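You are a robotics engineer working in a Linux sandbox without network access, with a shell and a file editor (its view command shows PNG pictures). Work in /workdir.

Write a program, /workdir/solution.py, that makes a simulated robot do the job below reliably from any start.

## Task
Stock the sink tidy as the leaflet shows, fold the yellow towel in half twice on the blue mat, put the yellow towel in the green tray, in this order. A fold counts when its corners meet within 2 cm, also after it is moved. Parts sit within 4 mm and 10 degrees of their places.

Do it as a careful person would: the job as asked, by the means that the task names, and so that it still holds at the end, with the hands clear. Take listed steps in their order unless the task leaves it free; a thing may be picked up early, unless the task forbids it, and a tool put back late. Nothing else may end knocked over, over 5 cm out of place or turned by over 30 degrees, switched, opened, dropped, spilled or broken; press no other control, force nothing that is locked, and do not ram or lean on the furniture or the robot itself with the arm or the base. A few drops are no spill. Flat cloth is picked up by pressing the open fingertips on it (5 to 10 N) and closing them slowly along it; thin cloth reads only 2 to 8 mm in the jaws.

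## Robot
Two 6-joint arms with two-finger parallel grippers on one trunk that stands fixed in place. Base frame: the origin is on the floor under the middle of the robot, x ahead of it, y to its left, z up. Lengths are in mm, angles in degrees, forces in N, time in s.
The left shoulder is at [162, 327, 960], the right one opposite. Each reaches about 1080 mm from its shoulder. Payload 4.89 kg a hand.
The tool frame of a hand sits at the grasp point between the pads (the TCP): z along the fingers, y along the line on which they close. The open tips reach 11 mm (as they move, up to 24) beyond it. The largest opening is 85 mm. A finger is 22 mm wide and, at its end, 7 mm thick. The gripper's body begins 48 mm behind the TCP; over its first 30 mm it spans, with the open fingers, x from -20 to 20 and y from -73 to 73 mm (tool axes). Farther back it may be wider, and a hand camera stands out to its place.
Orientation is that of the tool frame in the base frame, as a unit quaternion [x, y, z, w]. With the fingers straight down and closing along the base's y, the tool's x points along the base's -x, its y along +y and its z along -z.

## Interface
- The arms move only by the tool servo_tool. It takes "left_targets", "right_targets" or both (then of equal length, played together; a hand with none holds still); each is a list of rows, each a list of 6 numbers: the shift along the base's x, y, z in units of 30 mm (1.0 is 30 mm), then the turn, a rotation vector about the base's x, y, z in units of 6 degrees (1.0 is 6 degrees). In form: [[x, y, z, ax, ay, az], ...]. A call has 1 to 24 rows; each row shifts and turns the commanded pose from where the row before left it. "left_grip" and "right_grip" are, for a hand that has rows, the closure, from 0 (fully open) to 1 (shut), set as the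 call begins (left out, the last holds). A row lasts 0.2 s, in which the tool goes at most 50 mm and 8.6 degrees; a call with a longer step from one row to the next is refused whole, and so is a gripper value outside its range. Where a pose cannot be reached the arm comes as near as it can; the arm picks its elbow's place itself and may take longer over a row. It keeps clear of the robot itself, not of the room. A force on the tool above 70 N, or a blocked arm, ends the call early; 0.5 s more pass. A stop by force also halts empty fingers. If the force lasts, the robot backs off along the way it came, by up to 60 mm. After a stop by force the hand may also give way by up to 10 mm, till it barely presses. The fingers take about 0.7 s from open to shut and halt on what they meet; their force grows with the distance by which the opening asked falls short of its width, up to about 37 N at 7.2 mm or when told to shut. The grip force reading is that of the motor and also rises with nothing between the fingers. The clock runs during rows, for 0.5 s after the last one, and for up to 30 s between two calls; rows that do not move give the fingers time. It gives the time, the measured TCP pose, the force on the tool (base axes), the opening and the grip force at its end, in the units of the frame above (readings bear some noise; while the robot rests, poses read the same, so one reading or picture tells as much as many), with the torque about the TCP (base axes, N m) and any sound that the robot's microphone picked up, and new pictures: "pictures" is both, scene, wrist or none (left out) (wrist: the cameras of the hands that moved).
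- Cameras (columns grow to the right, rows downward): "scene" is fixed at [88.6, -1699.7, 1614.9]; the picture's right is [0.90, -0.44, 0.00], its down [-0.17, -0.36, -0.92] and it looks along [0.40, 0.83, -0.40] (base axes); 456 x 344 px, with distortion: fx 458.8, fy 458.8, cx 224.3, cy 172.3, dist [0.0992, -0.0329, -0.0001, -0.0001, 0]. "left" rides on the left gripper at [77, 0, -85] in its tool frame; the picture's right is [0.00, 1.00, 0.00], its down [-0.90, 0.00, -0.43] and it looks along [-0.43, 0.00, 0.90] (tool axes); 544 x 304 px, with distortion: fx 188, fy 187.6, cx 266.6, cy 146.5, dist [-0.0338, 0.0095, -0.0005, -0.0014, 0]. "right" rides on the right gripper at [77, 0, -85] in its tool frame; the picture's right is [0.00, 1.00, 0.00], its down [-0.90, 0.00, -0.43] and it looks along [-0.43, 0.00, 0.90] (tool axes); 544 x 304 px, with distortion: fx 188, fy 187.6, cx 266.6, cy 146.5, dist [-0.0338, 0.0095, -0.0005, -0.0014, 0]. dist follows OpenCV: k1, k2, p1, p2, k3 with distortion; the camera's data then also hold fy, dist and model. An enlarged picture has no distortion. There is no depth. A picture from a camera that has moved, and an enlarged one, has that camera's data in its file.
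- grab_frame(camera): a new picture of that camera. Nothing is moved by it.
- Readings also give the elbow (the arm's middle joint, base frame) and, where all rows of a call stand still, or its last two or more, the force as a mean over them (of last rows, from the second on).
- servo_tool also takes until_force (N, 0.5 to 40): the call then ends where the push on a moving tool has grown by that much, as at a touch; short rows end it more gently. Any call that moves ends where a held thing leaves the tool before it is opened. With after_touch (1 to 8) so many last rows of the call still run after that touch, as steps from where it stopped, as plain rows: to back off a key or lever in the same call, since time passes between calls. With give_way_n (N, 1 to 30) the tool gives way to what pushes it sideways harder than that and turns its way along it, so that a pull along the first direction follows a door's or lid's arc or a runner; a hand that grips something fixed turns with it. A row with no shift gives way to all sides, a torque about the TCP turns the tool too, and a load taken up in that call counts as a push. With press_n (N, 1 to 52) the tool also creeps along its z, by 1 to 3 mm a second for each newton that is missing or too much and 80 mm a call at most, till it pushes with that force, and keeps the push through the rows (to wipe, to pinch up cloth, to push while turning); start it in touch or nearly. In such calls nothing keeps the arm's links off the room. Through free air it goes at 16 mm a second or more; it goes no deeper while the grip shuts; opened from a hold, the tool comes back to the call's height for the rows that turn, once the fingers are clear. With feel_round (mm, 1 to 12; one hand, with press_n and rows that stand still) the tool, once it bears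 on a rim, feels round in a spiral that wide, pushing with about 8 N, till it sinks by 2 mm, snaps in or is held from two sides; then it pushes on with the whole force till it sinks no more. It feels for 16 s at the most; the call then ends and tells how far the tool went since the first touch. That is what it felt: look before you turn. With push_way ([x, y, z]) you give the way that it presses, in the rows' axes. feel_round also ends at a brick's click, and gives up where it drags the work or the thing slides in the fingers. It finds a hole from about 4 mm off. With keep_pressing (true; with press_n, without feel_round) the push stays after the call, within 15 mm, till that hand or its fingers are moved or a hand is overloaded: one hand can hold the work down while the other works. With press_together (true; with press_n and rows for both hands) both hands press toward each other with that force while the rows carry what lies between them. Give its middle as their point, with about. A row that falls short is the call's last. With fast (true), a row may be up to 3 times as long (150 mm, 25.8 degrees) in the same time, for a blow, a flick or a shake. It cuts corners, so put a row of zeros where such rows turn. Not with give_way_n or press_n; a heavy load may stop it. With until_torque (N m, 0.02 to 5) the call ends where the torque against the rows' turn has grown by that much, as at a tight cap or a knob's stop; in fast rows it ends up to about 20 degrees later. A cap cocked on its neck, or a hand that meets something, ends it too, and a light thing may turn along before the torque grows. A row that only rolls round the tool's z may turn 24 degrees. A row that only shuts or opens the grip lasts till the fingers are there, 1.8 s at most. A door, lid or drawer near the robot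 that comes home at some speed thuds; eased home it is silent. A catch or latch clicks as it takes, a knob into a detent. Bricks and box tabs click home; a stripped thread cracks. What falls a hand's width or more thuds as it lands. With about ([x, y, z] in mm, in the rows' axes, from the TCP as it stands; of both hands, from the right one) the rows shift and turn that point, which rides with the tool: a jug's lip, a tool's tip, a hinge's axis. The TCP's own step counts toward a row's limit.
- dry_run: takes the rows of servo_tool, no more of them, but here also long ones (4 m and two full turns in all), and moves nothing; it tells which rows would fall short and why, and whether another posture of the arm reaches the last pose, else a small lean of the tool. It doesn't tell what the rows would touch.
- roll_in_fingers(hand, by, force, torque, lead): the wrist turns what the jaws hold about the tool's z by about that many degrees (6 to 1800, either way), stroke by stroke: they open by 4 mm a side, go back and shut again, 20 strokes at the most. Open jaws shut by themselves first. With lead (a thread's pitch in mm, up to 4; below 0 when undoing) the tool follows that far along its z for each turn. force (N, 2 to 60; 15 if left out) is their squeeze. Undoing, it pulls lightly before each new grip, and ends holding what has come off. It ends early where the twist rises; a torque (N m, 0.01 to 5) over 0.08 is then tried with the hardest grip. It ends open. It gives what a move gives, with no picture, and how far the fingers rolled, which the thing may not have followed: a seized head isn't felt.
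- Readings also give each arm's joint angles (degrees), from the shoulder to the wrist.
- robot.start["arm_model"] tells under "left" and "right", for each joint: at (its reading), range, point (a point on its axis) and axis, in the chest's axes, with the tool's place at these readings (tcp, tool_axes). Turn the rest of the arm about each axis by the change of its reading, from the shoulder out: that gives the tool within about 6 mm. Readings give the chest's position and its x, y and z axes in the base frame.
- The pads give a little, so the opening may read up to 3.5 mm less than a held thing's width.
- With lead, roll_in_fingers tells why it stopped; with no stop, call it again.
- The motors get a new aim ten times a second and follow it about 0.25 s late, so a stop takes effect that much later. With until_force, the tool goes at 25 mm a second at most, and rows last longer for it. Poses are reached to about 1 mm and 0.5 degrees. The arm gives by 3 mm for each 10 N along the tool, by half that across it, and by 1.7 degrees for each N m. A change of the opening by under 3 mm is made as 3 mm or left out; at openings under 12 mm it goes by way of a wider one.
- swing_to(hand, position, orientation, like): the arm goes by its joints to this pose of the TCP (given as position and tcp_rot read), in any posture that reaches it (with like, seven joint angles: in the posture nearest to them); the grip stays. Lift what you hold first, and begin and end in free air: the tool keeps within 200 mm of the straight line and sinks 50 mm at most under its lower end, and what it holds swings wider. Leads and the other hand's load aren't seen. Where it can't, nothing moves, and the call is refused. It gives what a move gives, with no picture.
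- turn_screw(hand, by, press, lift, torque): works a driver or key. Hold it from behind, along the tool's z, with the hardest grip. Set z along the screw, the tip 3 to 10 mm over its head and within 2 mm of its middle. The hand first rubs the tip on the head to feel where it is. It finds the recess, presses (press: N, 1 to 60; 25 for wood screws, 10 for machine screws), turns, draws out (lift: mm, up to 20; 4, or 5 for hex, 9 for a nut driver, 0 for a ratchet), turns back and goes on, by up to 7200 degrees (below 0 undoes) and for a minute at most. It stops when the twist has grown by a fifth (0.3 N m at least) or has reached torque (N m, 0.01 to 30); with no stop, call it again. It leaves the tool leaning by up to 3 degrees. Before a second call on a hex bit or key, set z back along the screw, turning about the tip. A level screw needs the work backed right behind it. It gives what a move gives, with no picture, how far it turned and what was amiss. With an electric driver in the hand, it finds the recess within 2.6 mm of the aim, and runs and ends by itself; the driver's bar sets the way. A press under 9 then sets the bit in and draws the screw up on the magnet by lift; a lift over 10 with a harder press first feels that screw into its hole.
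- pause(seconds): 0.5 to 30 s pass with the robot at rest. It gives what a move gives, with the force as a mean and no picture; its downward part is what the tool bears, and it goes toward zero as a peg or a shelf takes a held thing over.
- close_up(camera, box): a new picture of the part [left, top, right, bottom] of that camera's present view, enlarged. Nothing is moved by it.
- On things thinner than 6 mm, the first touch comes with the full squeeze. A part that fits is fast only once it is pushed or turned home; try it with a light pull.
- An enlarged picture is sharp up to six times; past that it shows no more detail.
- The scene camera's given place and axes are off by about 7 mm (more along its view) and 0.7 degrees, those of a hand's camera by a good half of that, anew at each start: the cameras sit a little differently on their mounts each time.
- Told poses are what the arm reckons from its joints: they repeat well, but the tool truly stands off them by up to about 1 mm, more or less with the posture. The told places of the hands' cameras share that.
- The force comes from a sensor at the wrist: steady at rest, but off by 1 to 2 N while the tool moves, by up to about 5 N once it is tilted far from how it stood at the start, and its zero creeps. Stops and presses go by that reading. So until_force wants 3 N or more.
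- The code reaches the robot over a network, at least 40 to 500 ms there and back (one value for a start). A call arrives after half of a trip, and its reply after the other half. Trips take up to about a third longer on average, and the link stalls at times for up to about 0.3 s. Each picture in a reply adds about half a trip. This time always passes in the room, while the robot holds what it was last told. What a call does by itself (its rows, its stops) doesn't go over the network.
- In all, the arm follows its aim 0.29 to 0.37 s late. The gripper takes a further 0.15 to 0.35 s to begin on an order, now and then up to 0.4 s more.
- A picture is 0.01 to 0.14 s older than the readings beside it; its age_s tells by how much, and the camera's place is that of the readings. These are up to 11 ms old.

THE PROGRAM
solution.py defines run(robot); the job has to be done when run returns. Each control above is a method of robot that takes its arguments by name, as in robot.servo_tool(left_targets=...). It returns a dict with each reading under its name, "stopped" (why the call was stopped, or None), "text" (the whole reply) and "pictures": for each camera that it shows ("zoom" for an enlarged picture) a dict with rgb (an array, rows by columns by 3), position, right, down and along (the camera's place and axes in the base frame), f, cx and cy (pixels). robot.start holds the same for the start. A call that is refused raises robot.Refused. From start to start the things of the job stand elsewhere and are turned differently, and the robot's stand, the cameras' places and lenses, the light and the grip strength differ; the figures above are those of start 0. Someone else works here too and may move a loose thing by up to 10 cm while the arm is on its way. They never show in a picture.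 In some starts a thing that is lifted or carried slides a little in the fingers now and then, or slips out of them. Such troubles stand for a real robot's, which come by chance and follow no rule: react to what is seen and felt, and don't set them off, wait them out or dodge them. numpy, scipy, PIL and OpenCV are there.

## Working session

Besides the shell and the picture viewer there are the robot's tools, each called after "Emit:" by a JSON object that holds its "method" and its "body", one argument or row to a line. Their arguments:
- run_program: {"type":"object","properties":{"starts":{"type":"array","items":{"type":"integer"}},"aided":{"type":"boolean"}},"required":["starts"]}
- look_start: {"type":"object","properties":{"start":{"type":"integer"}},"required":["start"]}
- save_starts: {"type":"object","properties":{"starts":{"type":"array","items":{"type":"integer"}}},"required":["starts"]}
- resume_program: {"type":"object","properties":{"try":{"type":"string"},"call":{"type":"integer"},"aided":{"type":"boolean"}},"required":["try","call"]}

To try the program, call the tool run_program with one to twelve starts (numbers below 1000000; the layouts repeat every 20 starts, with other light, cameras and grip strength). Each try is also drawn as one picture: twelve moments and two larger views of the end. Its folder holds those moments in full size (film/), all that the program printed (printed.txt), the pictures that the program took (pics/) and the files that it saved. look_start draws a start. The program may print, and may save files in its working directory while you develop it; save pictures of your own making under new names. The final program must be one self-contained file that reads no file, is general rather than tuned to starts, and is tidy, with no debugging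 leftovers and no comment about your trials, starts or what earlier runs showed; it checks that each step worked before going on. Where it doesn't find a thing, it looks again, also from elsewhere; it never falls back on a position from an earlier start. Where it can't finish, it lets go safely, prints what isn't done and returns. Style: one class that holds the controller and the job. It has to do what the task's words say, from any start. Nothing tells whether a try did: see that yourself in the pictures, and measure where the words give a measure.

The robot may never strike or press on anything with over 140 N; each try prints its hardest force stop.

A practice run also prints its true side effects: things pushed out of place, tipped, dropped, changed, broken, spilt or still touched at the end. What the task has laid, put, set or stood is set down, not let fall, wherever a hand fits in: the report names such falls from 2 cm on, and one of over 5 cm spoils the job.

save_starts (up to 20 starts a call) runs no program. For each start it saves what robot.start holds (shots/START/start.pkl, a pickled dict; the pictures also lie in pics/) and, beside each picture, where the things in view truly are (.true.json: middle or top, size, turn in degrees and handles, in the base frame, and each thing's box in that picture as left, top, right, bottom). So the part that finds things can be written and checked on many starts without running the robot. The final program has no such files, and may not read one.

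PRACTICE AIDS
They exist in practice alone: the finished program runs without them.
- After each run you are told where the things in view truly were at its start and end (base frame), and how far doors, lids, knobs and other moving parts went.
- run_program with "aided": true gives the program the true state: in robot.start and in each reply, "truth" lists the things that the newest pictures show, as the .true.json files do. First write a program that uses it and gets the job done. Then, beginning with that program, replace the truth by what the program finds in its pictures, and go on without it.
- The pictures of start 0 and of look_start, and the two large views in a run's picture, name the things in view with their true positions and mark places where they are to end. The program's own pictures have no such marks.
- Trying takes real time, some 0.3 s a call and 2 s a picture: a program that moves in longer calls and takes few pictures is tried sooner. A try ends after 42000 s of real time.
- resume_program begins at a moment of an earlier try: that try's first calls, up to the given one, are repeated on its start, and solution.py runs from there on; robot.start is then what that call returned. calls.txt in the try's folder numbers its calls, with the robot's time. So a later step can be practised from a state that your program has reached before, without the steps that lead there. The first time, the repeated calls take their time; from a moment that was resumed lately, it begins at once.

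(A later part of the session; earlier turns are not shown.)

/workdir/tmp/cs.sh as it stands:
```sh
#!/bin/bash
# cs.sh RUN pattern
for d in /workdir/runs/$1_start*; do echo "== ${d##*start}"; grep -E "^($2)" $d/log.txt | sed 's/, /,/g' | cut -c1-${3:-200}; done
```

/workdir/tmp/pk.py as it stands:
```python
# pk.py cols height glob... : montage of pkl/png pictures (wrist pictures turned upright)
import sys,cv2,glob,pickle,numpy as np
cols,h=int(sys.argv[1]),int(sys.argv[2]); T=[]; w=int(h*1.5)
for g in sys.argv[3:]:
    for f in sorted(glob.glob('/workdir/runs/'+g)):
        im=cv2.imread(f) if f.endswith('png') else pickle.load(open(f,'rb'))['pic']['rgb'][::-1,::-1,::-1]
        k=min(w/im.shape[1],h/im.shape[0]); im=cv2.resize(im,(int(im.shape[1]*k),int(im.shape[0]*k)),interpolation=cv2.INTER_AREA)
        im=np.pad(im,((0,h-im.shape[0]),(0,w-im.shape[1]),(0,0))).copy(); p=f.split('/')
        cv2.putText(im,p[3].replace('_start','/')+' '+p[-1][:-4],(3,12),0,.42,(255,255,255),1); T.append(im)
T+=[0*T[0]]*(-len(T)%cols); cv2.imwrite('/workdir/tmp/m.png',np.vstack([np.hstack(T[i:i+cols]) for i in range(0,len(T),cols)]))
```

View /workdir/tmp/m1.png

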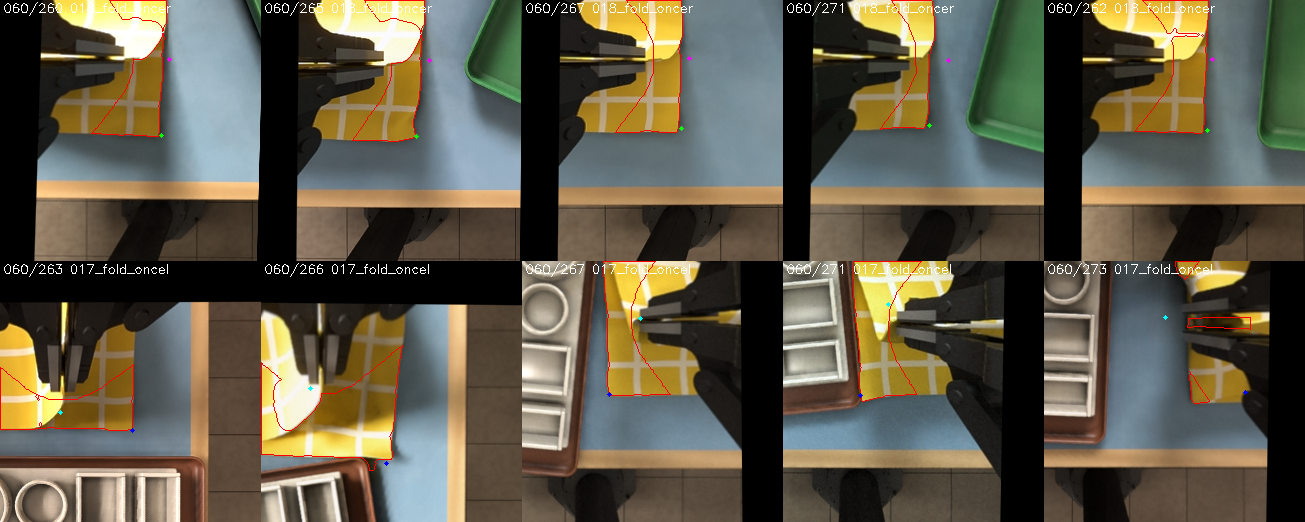

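View /workdir/tmp/m.png

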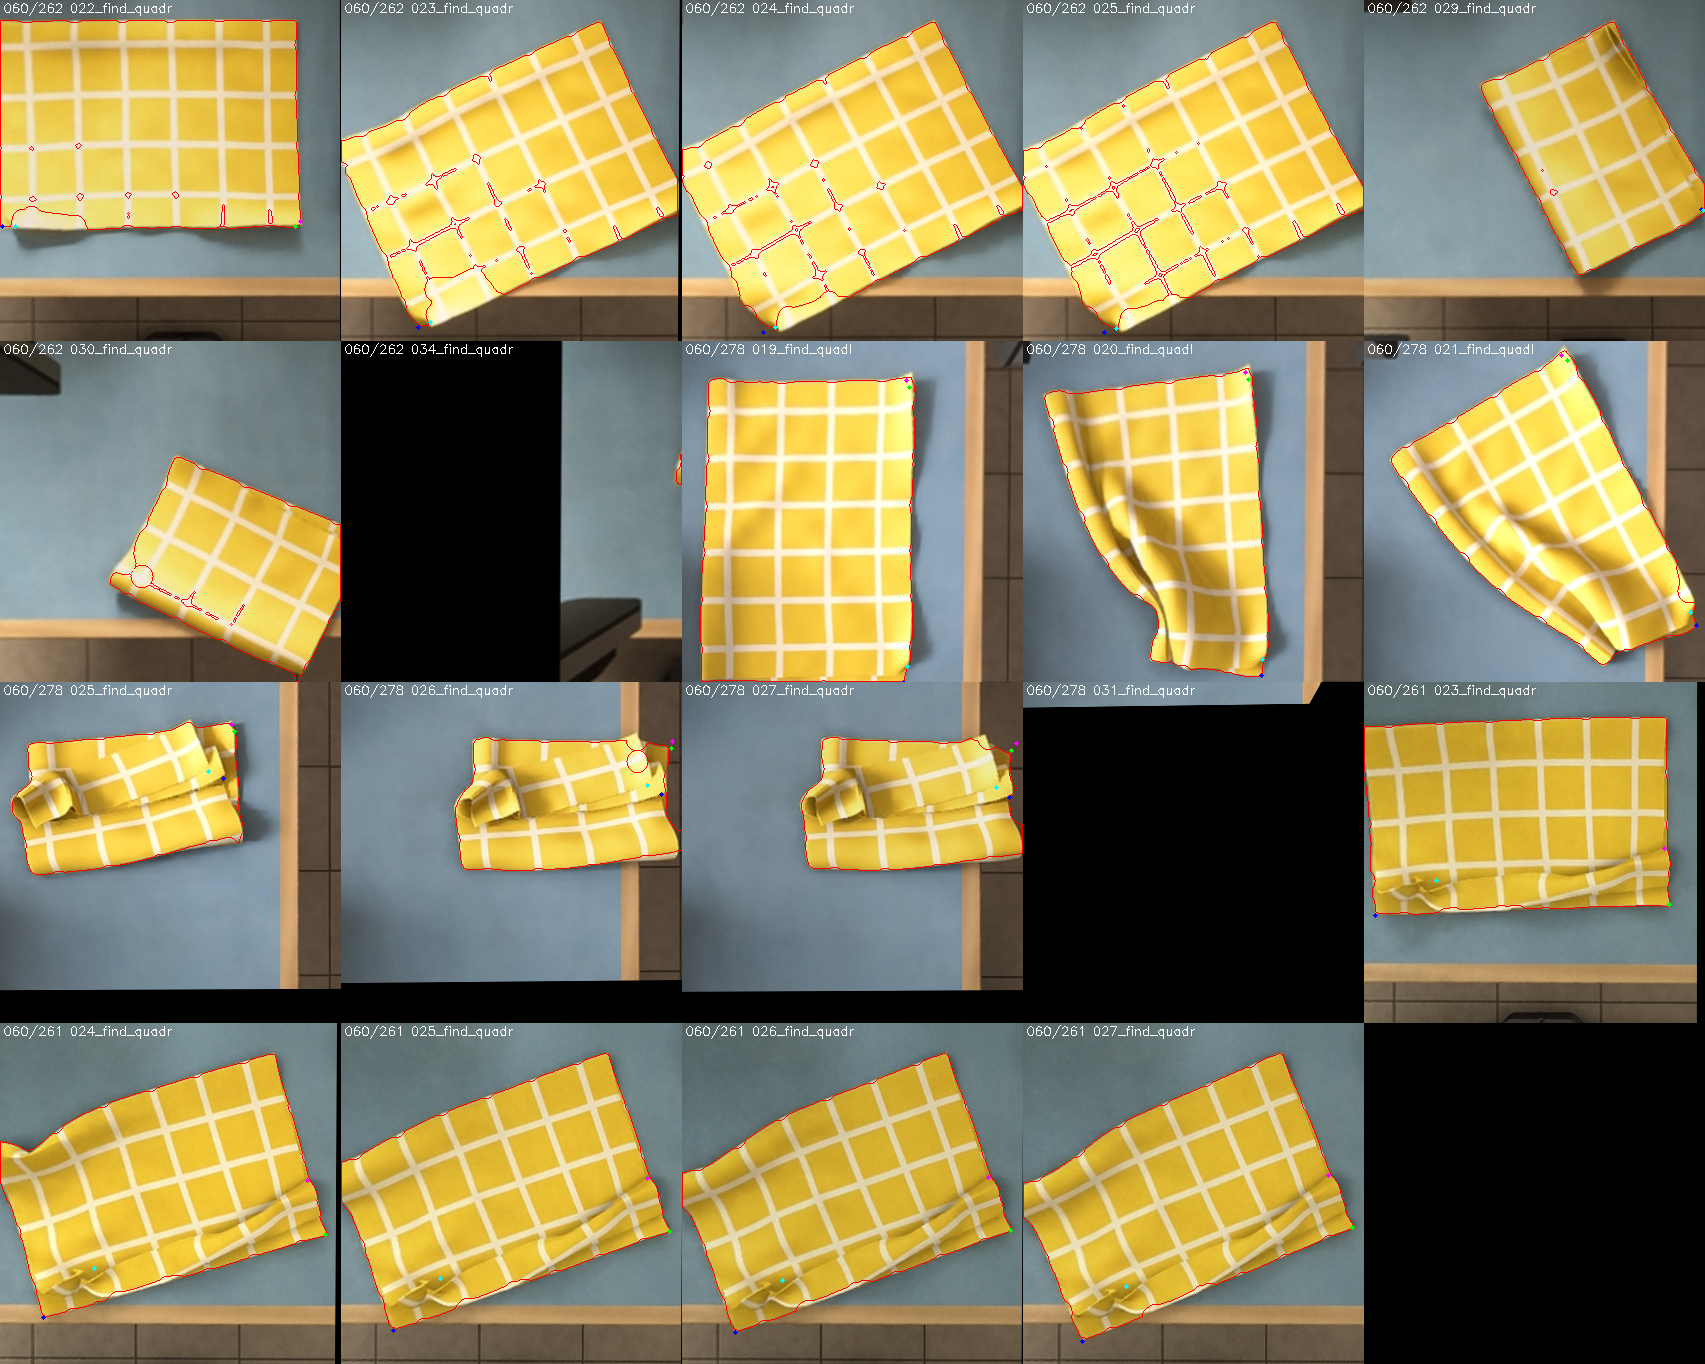

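```bash
cd /workdir; python3 tmp/pk.py 4 300 '060*/*taut.png'; tmp/cs.sh 060 'PEEK taut|TIP' 150 | paste - - - | cut -c1-260; tail -12 runs/060_start275/log.txt | cut -c1-200; grep -E "^  mv|!" runs/060_start275/log.txt | tail -5 | cut -c1-300; head -20 runs/060_start276/log.txt | cut -c1-250
```

```text
== 260	TIP straddle l ([172,28],-14,45) [(0,[-2,2,2])]	PEEK taut [[272,165,413],[275,-127,414],[277,-69,32],[298,192,83]] 0.08
== 261	TIP straddle l ([164,7],-2,38) [(0,[-3,0,2])]	PEEK taut [[267,160,415],[275,-129,416],[273,-68,35],[280,185,95]] 0.07
== 262	TIP straddle l ([169,5],-6,38) [(0,[-2,0,2])]	PEEK taut [[270,167,415],[276,-127,412],[260,-61,33],[313,101,91]] 0.09
== 263	TIP straddle r ([163,7],4,38) [(0,[0,2,2])]	PEEK taut [[244,167,422],[250,-125,417],[238,-77,38],[328,137,92]] 0.09
== 265	TIP straddle l ([165,1],-10,43) [(0,[-1,1,2])]	PEEK taut [[273,155,413],[293,-116,419],[251,-68,37],[333,147,95]] 0.11
== 266	TIP straddle r ([167,14],0,41) [(0,[0,2,2])]	PEEK taut [[243,167,424],[250,-126,417],[269,-74,37],[231,175,95]] 0.09
== 267	TIP straddle l ([168,1],-4,39) [(0,[-1,1,2])]	PEEK taut [[273,166,413],[275,-127,414],[264,-64,35],[318,118,88]] 0.09
== 271	TIP straddle l ([166,13],-14,40) [(0,[-1,1,2])]	PEEK taut [[274,165,414],[277,-126,411],[265,-62,32],[279,182,85]] 0.09
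== 273	TIP straddle l ([167,-2],-4,39) [(0,[-2,1,2])]	PEEK taut [[268,168,415],[274,-125,420],[261,-54,36],[325,132,94]] 0.1
== 275	TIP straddle l ([208,-214],112,100) []	== 276
TIP straddle l ([290,25],-2,39) [(0,[-2,-1,2])]	PEEK taut [[271,174,415],[273,-122,415],[270,-72,35],[327,144,81]] 0.08	== 278
TIP straddle r ([166,5],-5,37) [(0,[-2,0,2])]	PEEK taut [[243,165,427],[250,-126,418],[240,-75,38],[314,131,91]] 0.09	
    ~~~~~~~~~~^^^^^^^^^^^^^^^^^^^^^^^
  File "/workdir/src/cloth.py", line 221, in hover
    self.travel(hand, poses[hand], opening)
    ~~~~~~~~~~~^^^^^^^^^^^^^^^^^^^^^^^^^^^^
  File "/workdir/src/motion.py", line 210, in travel
    self.must(self.move({hand: way or [goal]}, gap=gap, rest=1))
    ~~~~~~~~~^^^^^^^^^^^^^^^^^^^^^^^^^^^^^^^^^^^^^^^^^^^^^^^^^^^
  File "/workdir/src/motion.py", line 215, in must
    raise Trouble("a move ended early: " + stopped)
motion.Trouble: a move ended early: fell short

PEEK fail [[167, -4, 2], [331, 6, 1], [299, -85, 22], [124, -160, 0]] 0.25
  mv travel 19.2 {'l': [805, -228, 820, -70, 15, -13]} [('l', [54, 21])] ap 317 err [0.5] gap [37.6, 85.2] 
  mv straddle 21.6 {'l': [822, -208, 806, -68, 9, -22]} [('l', [43, 21])] ap 316 err [0.4] gap [37.6, 85.2] 
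  mv straddle 23.2 {'l': [822, -208, 746, -68, 9, -22]} [('l', [-17, 26])] ap 352 err [0.6] gap [37.6, 85.2] 
   ! 28.4  ['right hand out of reach, approached as far as the arm can: row 2 (row 2: the arm would meet the other arm; short by 9.0 mm and 2.0 degrees)']
  mv travel 28.4 {'r': [936, 1, 824, 175, 16, -3]} [('r', [100, 6])] ap -31 err [289.3] gap [38.0, 38.0] fell short
  mv survey 1.3 {'l': [412, 560, 1120, 0, 0, 0], 'r': [555, -341, 1120, 0, 0, 0]} [('l', [435, 318]), ('r', [356, 244])] ap 381 err [0.9, 0.4] gap [85.0, 85.0] 
  mv survey 4.3 {'l': [530, 200, 1130, 0, -10, 0], 'r': [530, -300, 1130, 0, -10, 0]} [('l', [435, 184]), ('r', [435, 206])] ap 382 err [1.1, 0.8] gap [85.0, 85.0] 
 pic 001_calibratel call 3
   mount left [2.7, 2.8, 0.3, -0.1] 0.56 0.56
 pic 002_surveyl call 4
 pic 003_calibrater call 5
   mount right [2.2, 0.5, 1.0, 0.1] 0.65 0.65
 pic 004_surveyr call 6
  mv survey 9.7 {'l': [660, 200, 1130, 0, 18, 0], 'r': [660, -300, 1130, 0, 18, 0]} [('l', [441, 186]), ('r', [441, 205])] ap 385 err [1.3, 0.7] gap [85.0, 85.0] 
 pic 005_surveyl call 8
 pic 006_surveyr call 9
survey back [ 1.  -0.2] origin [560, -30] {'green tray': ([816, -528], 3, [273, 209]), 'brown tray': ([832, 74], 10, [330, 191])} 
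LANE [657, -219]
  mv travel 14.2 {'r': [430, -470, 1090, 0, 0, 0]} [('r', [357, 243])] ap 356 err [0.5] gap [85.0, 85.0] 
  mv travel 17.4 {'l': [662, -221, 1040, 76, 8, -8]} [('l', [265, 34])] ap 192 err [0.6] gap [85.0, 85.0] 
 pic 007_calibratel call 12
   mount left [2.3, 2.8, -0.2, -0.2] 0.56 0.56
 pic 008_spread_outl call 13
BRINK [520.7, -185.1] [496.2, -179.0] -10.1 0.0
CORN spread_out [(1.65, 'c1', 1, 1, [-189, -103]), (0.53, 'c2', 30, 26, [130, 222]), (-0.09, 'c0', 51, 2, [-90, 1])] c2 [429, -29, 26]
```

View /workdir/tmp/m.png

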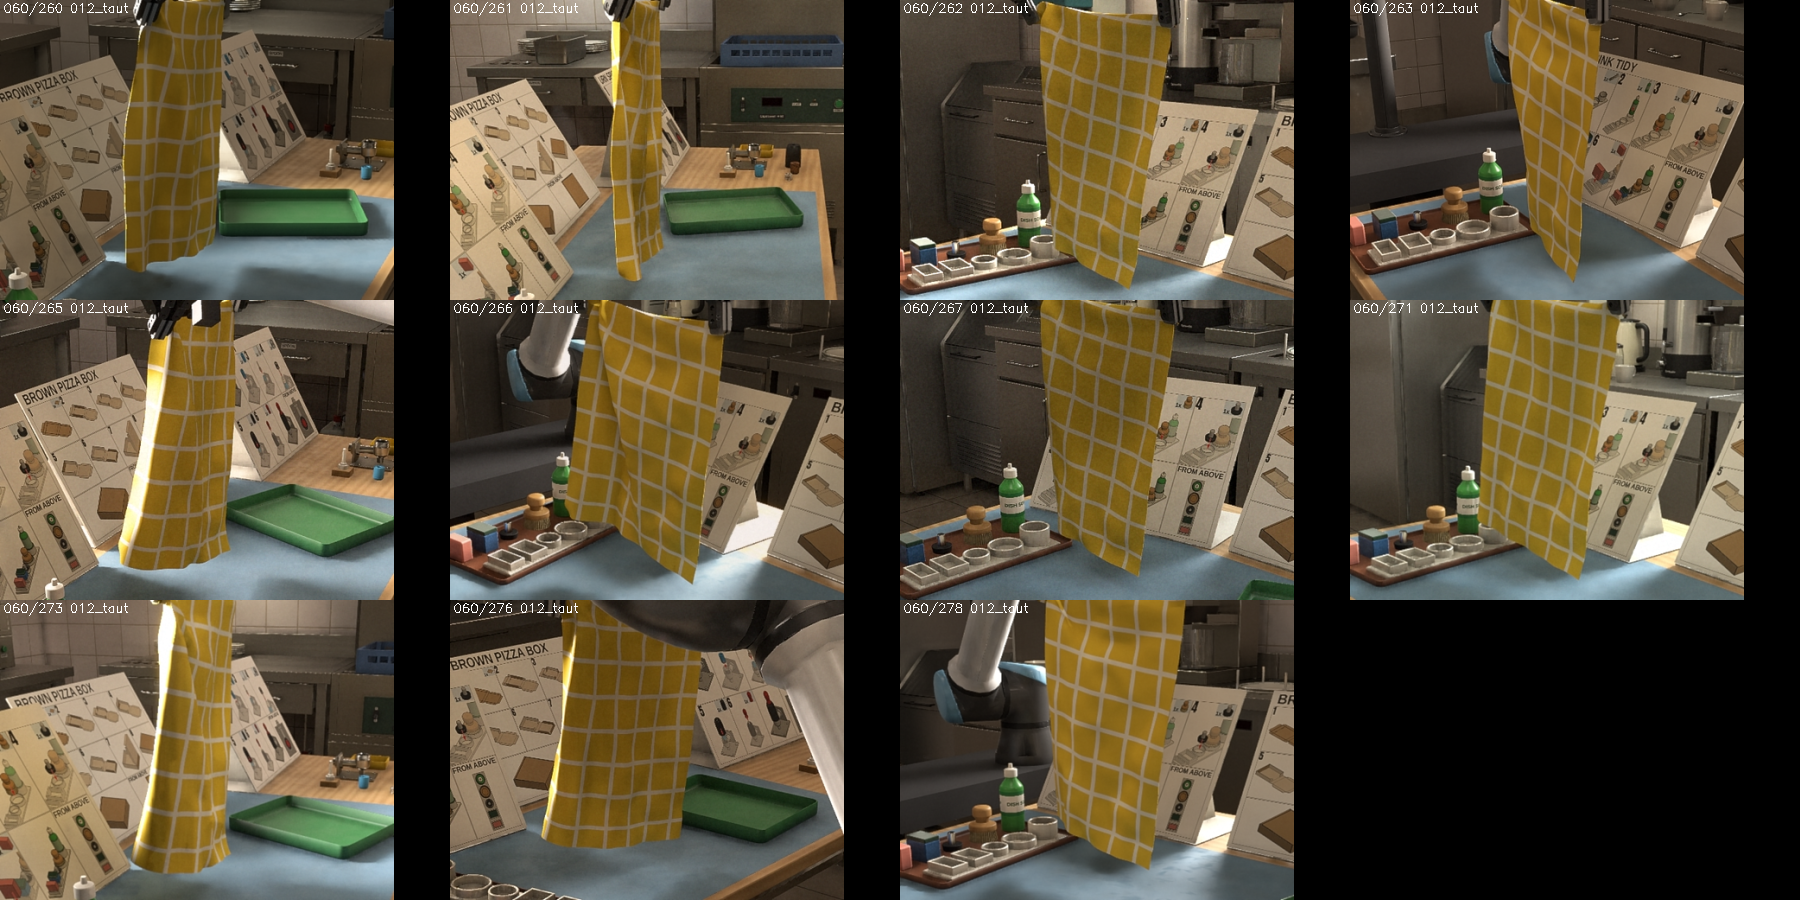

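```bash
cd /workdir; for d in runs/046_start* runs/045_start*; do echo "${d##*start} $(head -1 $d/printed.txt | cut -c1-90) $(grep -m1 'PEEK taut' $d/log.txt | sed 's/, /,/g'| cut -c11-) $(grep -m1 ^SHEET $d/log.txt | sed 's/, /,/g' | cut -d' ' -f3)"; done; python3 tmp/pk.py 3 300 '060_start276/00[2456]*.pkl' '060_start275/00[89]*.pkl'; cp tmp/m.png tmp/m1.png; python3 tmp/tv.py 2 280 200,0 '060_start275/009*' '060_start266/009*'
```

```text
240 done {'press': 0, 'depth': 5, 'turn': -30, 'margin': 22, 'hem': 36, 'left': -999, 'side':  [[241,161,415],[233,-123,437],[232,-85,34],[245,167,77]] 0.07 [[159,19,2],[323,29,1],[287,-60,26],[116,-137,0]]
241 FAIL Trouble('not the short edge') [[180,55,98],[296,-33,116],[276,-51,32],[114,-156,0]] 0.28 [[160,4,2],[324,15,1],[289,-74,26],[118,-152,0]]
242 FAIL Trouble('not the short edge') [[240,117,420],[237,-124,419],[243,-61,37],[271,162,95]] 0.08 [[167,5,2],[331,14,1],[296,-73,26],[123,-151,0]]
244 done {'press': 0, 'depth': 10, 'turn': -90, 'margin': 16, 'hem': 26, 'left': -999, 'side': [[239,173,416],[238,-130,414],[250,-76,34],[225,183,80]] 0.08 [[160,19,2],[324,29,1],[289,-59,26],[117,-138,0]]
245 FAIL Trouble('the towel is not where it was') [[253,165,420],[237,-125,422],[225,55,54],[239,106,173]] 0.12 [[164,-2,2],[328,11,1],[294,-78,26],[123,-158,0]]
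247 FAIL Trouble('not the short edge') [[233,109,430],[235,-118,420],[233,-43,39],[268,164,106]] 0.09 [[164,21,2],[328,33,1],[294,-56,26],[124,-136,0]]
248 done {'press': 0, 'depth': 10, 'turn': -30, 'margin': 22, 'hem': 26, 'left': -999, 'side': [[229,156,416],[238,-129,419],[241,-68,34],[245,187,94]] 0.07 [[160,18,2],[324,28,1],[289,-60,26],[117,-139,0]]
249 FAIL Trouble('no corner of the towel could be taken')  [[160,23,2],[324,33,1],[289,-55,26],[117,-134,0]]
250 FAIL Trouble('the towel is not where it was') [[243,160,424],[238,-132,412],[236,-94,32],[215,171,67]] 0.08 [[160,11,2],[324,22,1],[289,-67,26],[118,-145,0]]
252 FAIL Trouble('the towel is not where it was') [[236,176,424],[235,-109,432],[229,-55,22],[277,100,80]] 0.09 [[178,22,2],[343,28,1],[305,-59,26],[131,-134,0]]
254 FAIL Trouble('the towel is not where it was') [[215,149,405],[238,-125,413],[232,-99,33],[202,169,64]] 0.07 [[164,74,2],[328,84,1],[293,-4,26],[121,-83,0]]
256 done {'press': 0, 'depth': 10, 'turn': 30, 'margin': 16, 'hem': 36, 'left': -999, 'side':  [[235,131,415],[237,-129,417],[226,-61,39],[307,101,105]] 0.09 [[163,21,2],[327,31,1],[291,-58,26],[120,-135,0]]
220 FAIL Trouble('a move ended early: stopped in row 1 (left hand): the held thing left the to  [[160,16,2],[324,27,1],[289,-62,26],[118,-140,0]]
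221 FAIL Trouble("the towel's lower half did not lie flat") [[75,175,436],[75,-123,424],[70,-65,38],[86,189,96]] 0.08 [[164,4,2],[328,14,1],[293,-74,26],[121,-153,0]]
222 FAIL Trouble("the towel's lower half did not lie flat") [[75,173,433],[76,-126,419],[69,-40,39],[87,189,108]] 0.07 [[164,-1,2],[328,9,1],[293,-79,26],[121,-158,0]]
223 FAIL Trouble("the towel's lower half did not lie flat") [[75,176,430],[75,-124,423],[70,-66,45],[94,170,101]] 0.09 [[162,9,2],[326,19,1],[291,-69,26],[119,-148,0]]
224 FAIL Trouble('a move ended early: stopped in row 6 (left hand): the held thing left the to [[76,166,426],[75,-133,419],[64,-67,41],[63,190,101]] 0.07 [[163,16,2],[327,25,1],[292,-63,26],[119,-141,0]]
225 FAIL Trouble("the towel's lower half did not lie flat") [[74,171,427],[76,-130,420],[73,-82,39],[59,166,96]] 0.08 [[163,4,2],[327,14,1],[292,-75,26],[121,-152,0]]
227 FAIL Trouble("the towel's lower half did not lie flat") [[75,176,437],[75,-124,422],[70,-42,42],[48,191,115]] 0.08 [[164,-1,2],[328,10,1],[293,-79,26],[122,-157,0]]
231 FAIL Trouble("the towel's lower half did not lie flat") [[76,171,431],[76,-127,418],[64,-51,40],[86,185,101]] 0.07 [[165,13,2],[330,21,1],[294,-66,26],[121,-144,0]]
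234 FAIL Trouble("the towel's lower half did not lie flat") [[75,177,431],[75,-123,421],[68,-43,39],[102,169,102]] 0.09 [[160,74,2],[324,84,1],[289,-4,26],[117,-83,0]]
235 done {'margin': 22, 'hem': 28, 'left': -999} [[75,176,425],[74,-124,424],[70,-52,40],[106,173,101]] 0.08 [[160,-19,2],[324,-9,1],[293,-101,21],[118,-175,0]]
237 FAIL Trouble("the towel's lower half did not lie flat") [[75,180,427],[75,-121,420],[67,-39,36],[130,142,100]] 0.09 [[160,24,2],[324,34,1],[289,-54,26],[117,-133,0]]
238 FAIL Trouble("the towel's lower half did not lie flat") [[74,179,440],[75,-121,422],[75,-51,45],[41,195,114]] 0.09 [[162,7,2],[326,17,1],[291,-71,26],[119,-150,0]]
```

View /workdir/tmp/m1.png

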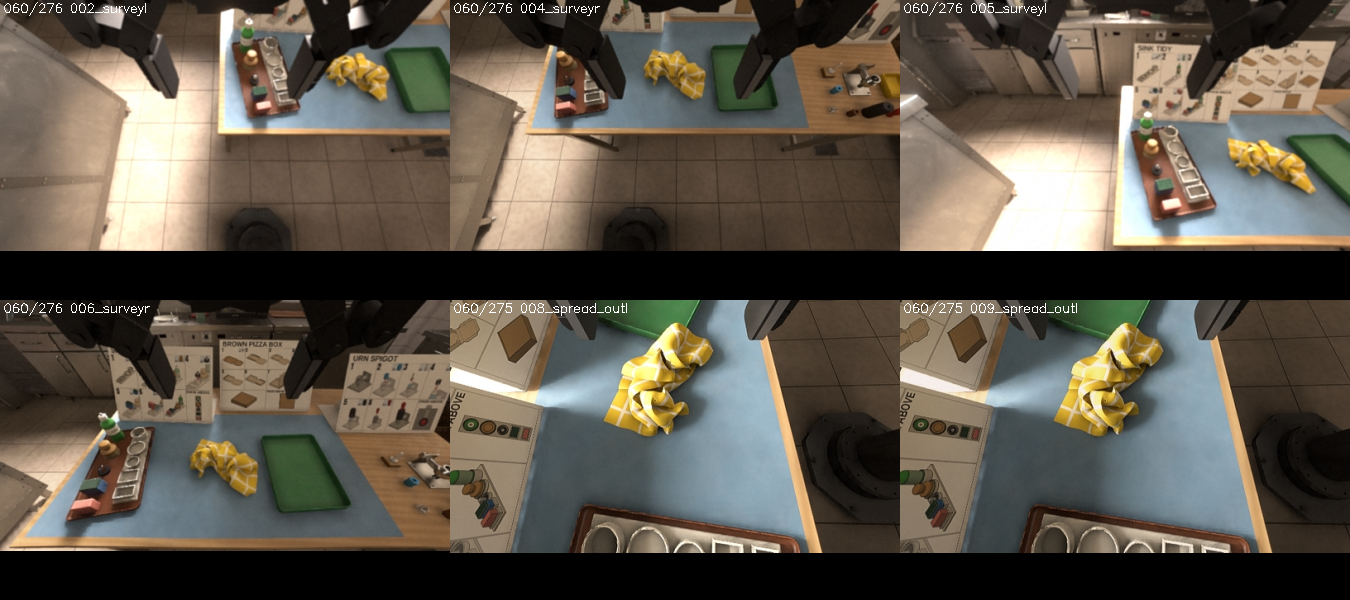

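View /workdir/tmp/m.png

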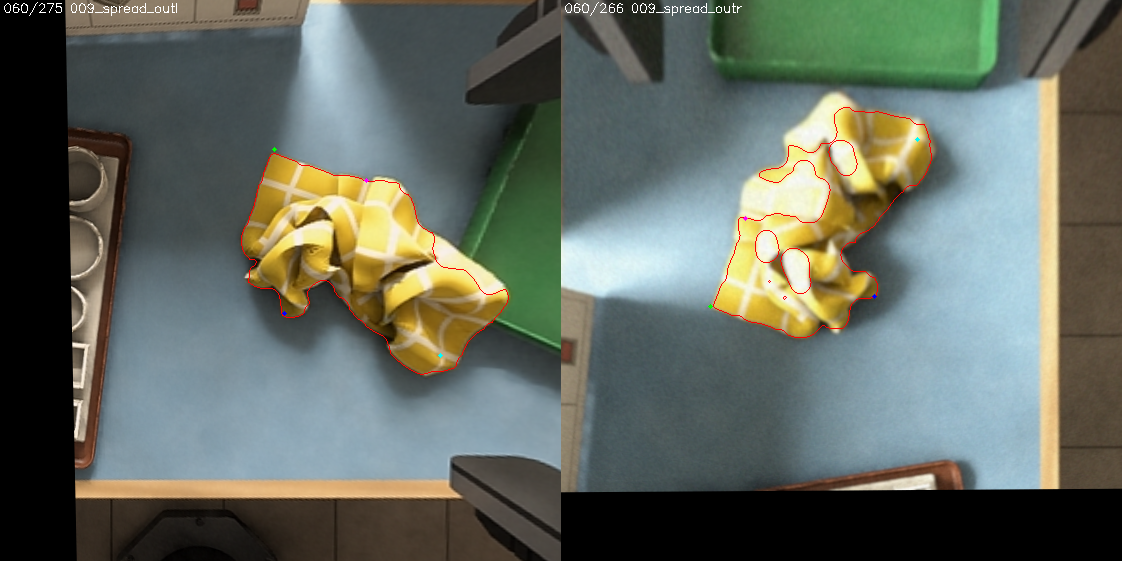

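```bash
cd /workdir && ls && wc -l src/*.py dev*.py && cat solution.py && cat src/motion.py
```

```text
__pycache__
bench.py
dev2.py
dev3.py
dev4.py
dev5.py
dev6.py
dev7.py
devlib.py
mont.py
pics
runs
shots
solution.py
src
start0
tmp
   614 src/cloth.py
   223 src/motion.py
   322 src/sight.py
   177 src/tidy.py
    74 src/towel.py
    49 dev2.py
   130 dev3.py
   140 dev4.py
    68 dev5.py
    79 dev6.py
    19 dev7.py
    99 devlib.py
  1994 total
import sys; sys.path.insert(0,'/workdir')
from dev6 import *
class Job(CLog,Motion,Sight,Tidy,Cloth): pass
def run(robot):
    j=Job(); j.setup(robot); k=index()
    j.variant=dict(turn=-45,margin=18,side=1,nest=6,depth=20,short=4); print(j.variant)
    try:
        j.survey(); b=j.blocks['brown tray']; j.blocks['things']=(b[0],b[1],(300,150),812)
        j.fold_towel()
    except Exception as e:
        j.say('FAIL',repr(e)[:80],traceback.format_exc()[-900:]); print('FAIL',repr(e)[:90]); j.peek('fail')
import numpy as np
from scipy.spatial.transform import Rotation as Rot

HANDS = ("left", "right")
SIDE = {"left": 1, "right": -1}
OTHER = {"left": "right", "right": "left"}
TABLE = 740.0
TIP = 24.0
DOWN = Rot.from_quat([0, 1, 0, 0])
STILL = [[0.0] * 6]
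UP = np.array([0.0, 0.0, 1.0])


class Trouble(Exception):
    """A step did not go as planned."""


class Motion:
    # A pose is [x, y, z, yaw, lean x, lean y]: the place of the shut fingertips, the turn of the hand about
    # the vertical, and the angles by which the fingers point away from straight down.

    @staticmethod
    def heading(angle):
        return np.array([np.cos(np.radians(angle)), np.sin(np.radians(angle))])

    @staticmethod
    def bearing(v):
        return float(np.degrees(np.arctan2(v[1], v[0])))

    @staticmethod
    def unit(v):
        return np.asarray(v, float) / np.linalg.norm(v)

    @staticmethod
    def pose(xy, z, yaw=0.0, lean=(0.0, 0.0)):
        return np.array([xy[0], xy[1], z, yaw, lean[0], lean[1]], float)

    @staticmethod
    def rotation(q):
        q = np.asarray(q)
        zero = np.zeros_like(q[..., 3])
        lean = Rot.from_rotvec(np.stack([q[..., 5], -q[..., 4], zero], -1), degrees=True)
        return lean * Rot.from_rotvec(np.stack([zero, zero, q[..., 3]], -1), degrees=True) * DOWN

    def where(self, hand):
        rot = Rot.from_quat(self.state[hand + "_tcp_rot"])
        z = rot.apply(UP)
        lean = z[:2] / max(1e-9, np.hypot(*z[:2])) * np.degrees(np.arccos(np.clip(-z[2], -1, 1)))
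        yaw = (self.rotation([0, 0, 0, 0, *lean]) * DOWN.inv()).inv() * rot * DOWN.inv()
        joints = self.state[hand + "_joint angles"]
        rough = (joints[6] - joints[0]) * SIDE[hand]
        yaw = rough + (yaw.as_rotvec(degrees=True)[2] - rough + 180) % 360 - 180
        return np.r_[self.state[hand + "_position"] + TIP * z, yaw, lean]

    def arm(self, hand, poses, gap):
        """Balls (centres, radii) that cover the arm at each pose, and how far it is from full stretch."""
        poses = np.atleast_2d(poses)
        axes = self.rotation(poses).as_matrix()
        z, side = axes[:, :, 2], SIDE[hand]
        tcp = poses[:, :3] - TIP * z
        base = np.array([60.0, 420.0 * side, 960.0])
        wrist = tcp - 242 * z
        reach = np.maximum(np.hypot(*(wrist - base)[:, :2].T), 140)
        turn = np.arctan2(*(wrist - base)[:, 1::-1].T) + side * np.arcsin(134 / reach)
        ahead = np.c_[np.cos(turn), np.sin(turn), 0 * turn]
        across = np.cross(UP, ahead)
        inward = -side * across
        link = np.cross(z, across)
        link /= np.linalg.norm(link, axis=1)[:, None]
        joint = wrist - 100 * link - 134 * inward
        span = np.linalg.norm(joint - base, axis=1)
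        along = (joint - base) / span[:, None]
        short = np.clip(span, 60, 816)
        part = (425 ** 2 - 392 ** 2 + short ** 2) / (2 * short)
        elbow = base + along * part[:, None] + np.cross(along, across) * np.sqrt(np.maximum(425 ** 2 - part ** 2, 0))[:, None]
        half = gap / 2
        body = [(0, s * y, back, r) for s in (1, -1) for y, back, r in
                ((half + 5, 5, 12), (half + 9, -20, 14), (half * 0.55 + 28, -52, 21), (32, -80, 21))]
        body += [(0, 0, -85, 34), (0, 0, -120, 40), (0, 0, -160, 42), (0, 0, -200, 42), (0, 0, -242, 44),
                 (0, 0, -265, 42), (77, 0, -95, 27), (50, 0, -115, 22)]
        body = np.array(body, float)
        balls = [tcp[:, None] + np.einsum("nij,kj->nki", axes, body[:, :3])]
        radii = list(body[:, 3])
        for start, end, count, radius in ((wrist - 120 * link, wrist - 40 * link, 3, 43),
                                          (joint - 15 * inward, joint + 90 * inward, 3, 43),
                                          (joint, elbow, 9, 44), (elbow, elbow + 140 * inward, 3, 62),
                                          (elbow + 138 * inward, base + 138 * inward, 7, 56)):
            balls.append(start[:, None] + (end - start)[:, None] * np.linspace(0, 1, count)[:, None])
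            radii += [radius] * count
        twist = np.abs(poses[:, 3] - np.degrees(turn))
        return np.concatenate(balls, 1), np.array(radii), np.minimum(817 - span, 3 * (175 - twist))

    def room(self, hand, poses, gap):
        """The least distance, at each pose, of the arm from the room's things, and from the end of its reach."""
        balls, radii, slack = self.arm(hand, poses, gap)
        balls, radii = balls[:, :-10], radii[:-10]
        free = (balls[:, :, 2] - radii - TABLE)[:, [2, 3, *range(6, len(radii))]].min(1)
        return np.minimum(free, (self.distance(balls) - radii).min(1)), slack

    def distance(self, points):
        """How far points are from the things on the table."""
        least = np.full(points.shape[:-1], 999.0)
        for centre, angle, size, top in self.blocks.values():
            c, s = self.heading(angle)
            d = points[..., :2] - centre
            out = np.stack([np.abs(d @ [c, s]) - size[0] / 2, np.abs(d @ [-s, c]) - size[1] / 2, points[..., 2] - top], -1)
            least = np.minimum(least, np.linalg.norm(np.maximum(out, 0), axis=-1) + np.minimum(out.max(-1), 0))
        return least

    def apart(self, left, right, gap):
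        """The least distance between the arms for each pair of poses."""
        a, radii, _ = self.arm("left", left, gap)
        b = self.arm("right", right, gap)[0]
        square = (a * a).sum(-1)[:, :, None] + (b * b).sum(-1)[:, None] - 2 * a @ b.transpose(0, 2, 1)
        return (np.sqrt(np.maximum(square, 0)) - radii[:, None] - radii).min((1, 2))

    def servo(self, **order):
        self.state.update(self.robot.servo_tool(**order))
        return self.state

    def spread(self, ways, step, turn=8.2):
        """The poses, row by row, that lead the hands through their waypoints together."""
        rows = {hand: [self.where(hand)] for hand in ways}
        for goals in zip(*ways.values()):
            count = 1.0
            for hand, goal in zip(ways, goals):
                fine = np.linspace(rows[hand][-1], goal, 9)
                rots = self.rotation(fine)
                shifts = np.linalg.norm(np.diff(fine[:, :3] - TIP * rots.apply(UP), axis=0), axis=1)
                angles = np.degrees((rots[1:] * rots[:-1].inv()).magnitude())
                count = max(count, 8 * shifts.max() / step, 8 * angles.max() / turn)
            count = int(np.ceil(count))
            for hand, goal in zip(ways, goals):
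                rows[hand] += list(np.linspace(rows[hand][-1], goal, count + 1)[1:])
        return {hand: np.array(poses) for hand, poses in rows.items()}

    def move(self, ways, step=46, gap=None, rest=0, **options):
        """Leads each hand through its waypoints. Returns why the move was stopped, or None. It goes on where the
        robot only takes something to have left the fingers: the opening tells that better."""
        plan = self.spread(ways, step)
        while True:
            count = len(plan[next(iter(ways))]) - 1
            size = int(np.ceil((count + rest) / np.ceil((count + rest) / 24)))
            order = {} if gap is None else {hand + "_grip": max(0.0, 1 - gap / 85) for hand in ways}
            for hand, poses in plan.items():
                rots = self.rotation(poses)
                shifts = np.diff(poses[:, :3] - TIP * rots.apply(UP), axis=0) / 30
                turns = (rots[1:] * rots[:-1].inv()).as_rotvec(degrees=True) / 6
                order[hand + "_targets"] = (np.c_[shifts, turns].tolist() + STILL * rest)[:size]
            stopped = self.servo(**order, **options)["stopped"]
            if stopped and "left the tool" in stopped:
                row = np.argmin(sum(np.linalg.norm(poses[:size + 1] - self.where(hand), axis=1) for hand, poses in plan.items()))
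                plan = self.spread({hand: poses[min(row + 1, count):] for hand, poses in plan.items()}, step + 1)
            elif stopped:
                return stopped
            elif size < count:
                plan = {hand: poses[size:] for hand, poses in plan.items()}
            else:
                return "fell short" if max(np.linalg.norm((self.where(hand) - ways[hand][-1])[:3]) for hand in ways) > 15 else None

    def options(self, hand, q, way=None, gap=0.0, flip=False):
        """The best poses, with their costs, that lean a pose along `way` or turn it by half turns till it is in
        reach and clear."""
        outward = self.unit(q[:2] - [60, 420 * SIDE[hand]])
        way = outward if way is None else way
        lean, turn = (a.ravel() for a in np.meshgrid(np.arange(-36.0, 64, 4), np.arange(-360, 361, 180) if flip else 0))
        poses = q + np.c_[np.zeros((len(lean), 3)), turn, np.outer(lean, way)]
        free, slack = self.room(hand, poses, gap)
        cost = np.abs(lean) + 4 * np.maximum(0, 13 - slack) + 4 * np.maximum(0, 14 - free)
        cost += flip * (np.abs(poses[:, 3]) + np.abs(poses[:, 3] - self.where(hand)[3])) / 30
        poses[:, :2] -= np.outer(np.clip(6 - slack, 0, 40), outward)
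        best = np.argsort(cost)[:12 + 12 * flip]
        return poses[best], cost[best]

    def fit(self, wishes, gap=0.0, flip=False):
        """For {hand: (pose, way to lean)}: the best poses that also keep the arms apart."""
        (left, first), (right, second) = (self.options(hand, *wishes[hand], gap, flip) if hand in wishes else
                                          (self.where(hand)[None], np.zeros(1)) for hand in HANDS)
        i, j = np.indices((len(left), len(right))).reshape(2, -1)
        k = np.argmin(first[i] + second[j] + 2 * np.maximum(0, [[10], [22]] - self.apart(left[i], right[j], gap)).sum(0))
        return {hand: q for hand, q in zip(HANDS, (left[i[k]], right[j[k]])) if hand in wishes}

    def follow(self, wishes, **options):
        """Moves through a list of wishes as fit takes them."""
        steps = [self.fit(wish, options.get("gap") or 0.0) for wish in wishes]
        return self.move({hand: [step[hand] for step in steps] for hand in steps[0]}, **options)

    def travel(self, hand, goal, gap, least=0.0):
        """Takes an empty hand to a pose: over the things on the table, clear of the other arm and no lower than `least`."""
        now, other = self.where(hand), self.where(OTHER[hand])
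        home = self.unit([60, 420 * SIDE[hand]] - (now + goal)[:2] / 2)
        bow = np.outer([0, 0.8, 1, 0.8, 0], [*home, 0, 0, 0, 0])
        plans = []
        for rise, wide in sorted(np.ndindex(10, 3), key=sum):
            z = max(least, min(now[2], goal[2])) + 35 * rise
            for ends in ([max(z, now[2]), max(z, goal[2])], [z, z]):
                over = np.linspace(np.r_[now[:2], ends[0], now[3:]], np.r_[goal[:2], ends[1], goal[3:]], 5) + 90 * wide * bow
                over = [q if slack > 8 else self.options(hand, q, None, gap)[0][0] for q, slack in zip(over, self.arm(hand, over, gap)[2])]
                way = np.array([now, *over, goal])
                poses = np.linspace(way[:-1], way[1:], 6, axis=1).reshape(-1, 6)
                free, slack = self.room(hand, poses[6:-6], gap)
                pair = (poses, other[None]) if hand == "left" else (other[None], poses)
                fault = max(0, 12 - free.min()) + max(0, 10 - self.apart(*pair, gap)[1:-1].min()) + max(0, 2 - slack.min())
                plans.append((40 * fault + np.linalg.norm(np.diff(way[:, :3], axis=0), axis=1).sum(), way))
            if min(cost for cost, _ in plans) < np.abs(goal - now)[:3].sum() + 70 * (rise + wide):
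                break
        way = min(plans, key=lambda plan: plan[0])[1]
        bends = np.abs(np.diff(way, 2, axis=0)).max(1) > 1e-6
        way = [q for q, before, bend in zip(way[1:], way, [*bends, True]) if bend and np.abs(q - before).max() > 1]
        self.must(self.move({hand: way or [goal]}, gap=gap, rest=1))

    @staticmethod
    def must(stopped):
        if stopped and "left the tool" not in stopped:
            raise Trouble("a move ended early: " + stopped)

    def park(self, hand):
        """Takes an empty hand out of the way."""
        self.travel(hand, self.pose((430, 470 * SIDE[hand]), 1090), self.state[hand + "_finger_gap"])

    def jaws(self, hands, gap, rows=1):
        order = {hand + "_targets": STILL * rows for hand in hands}
        self.servo(**order, **{hand + "_grip": max(0.0, 1 - gap / 85) for hand in hands})
```

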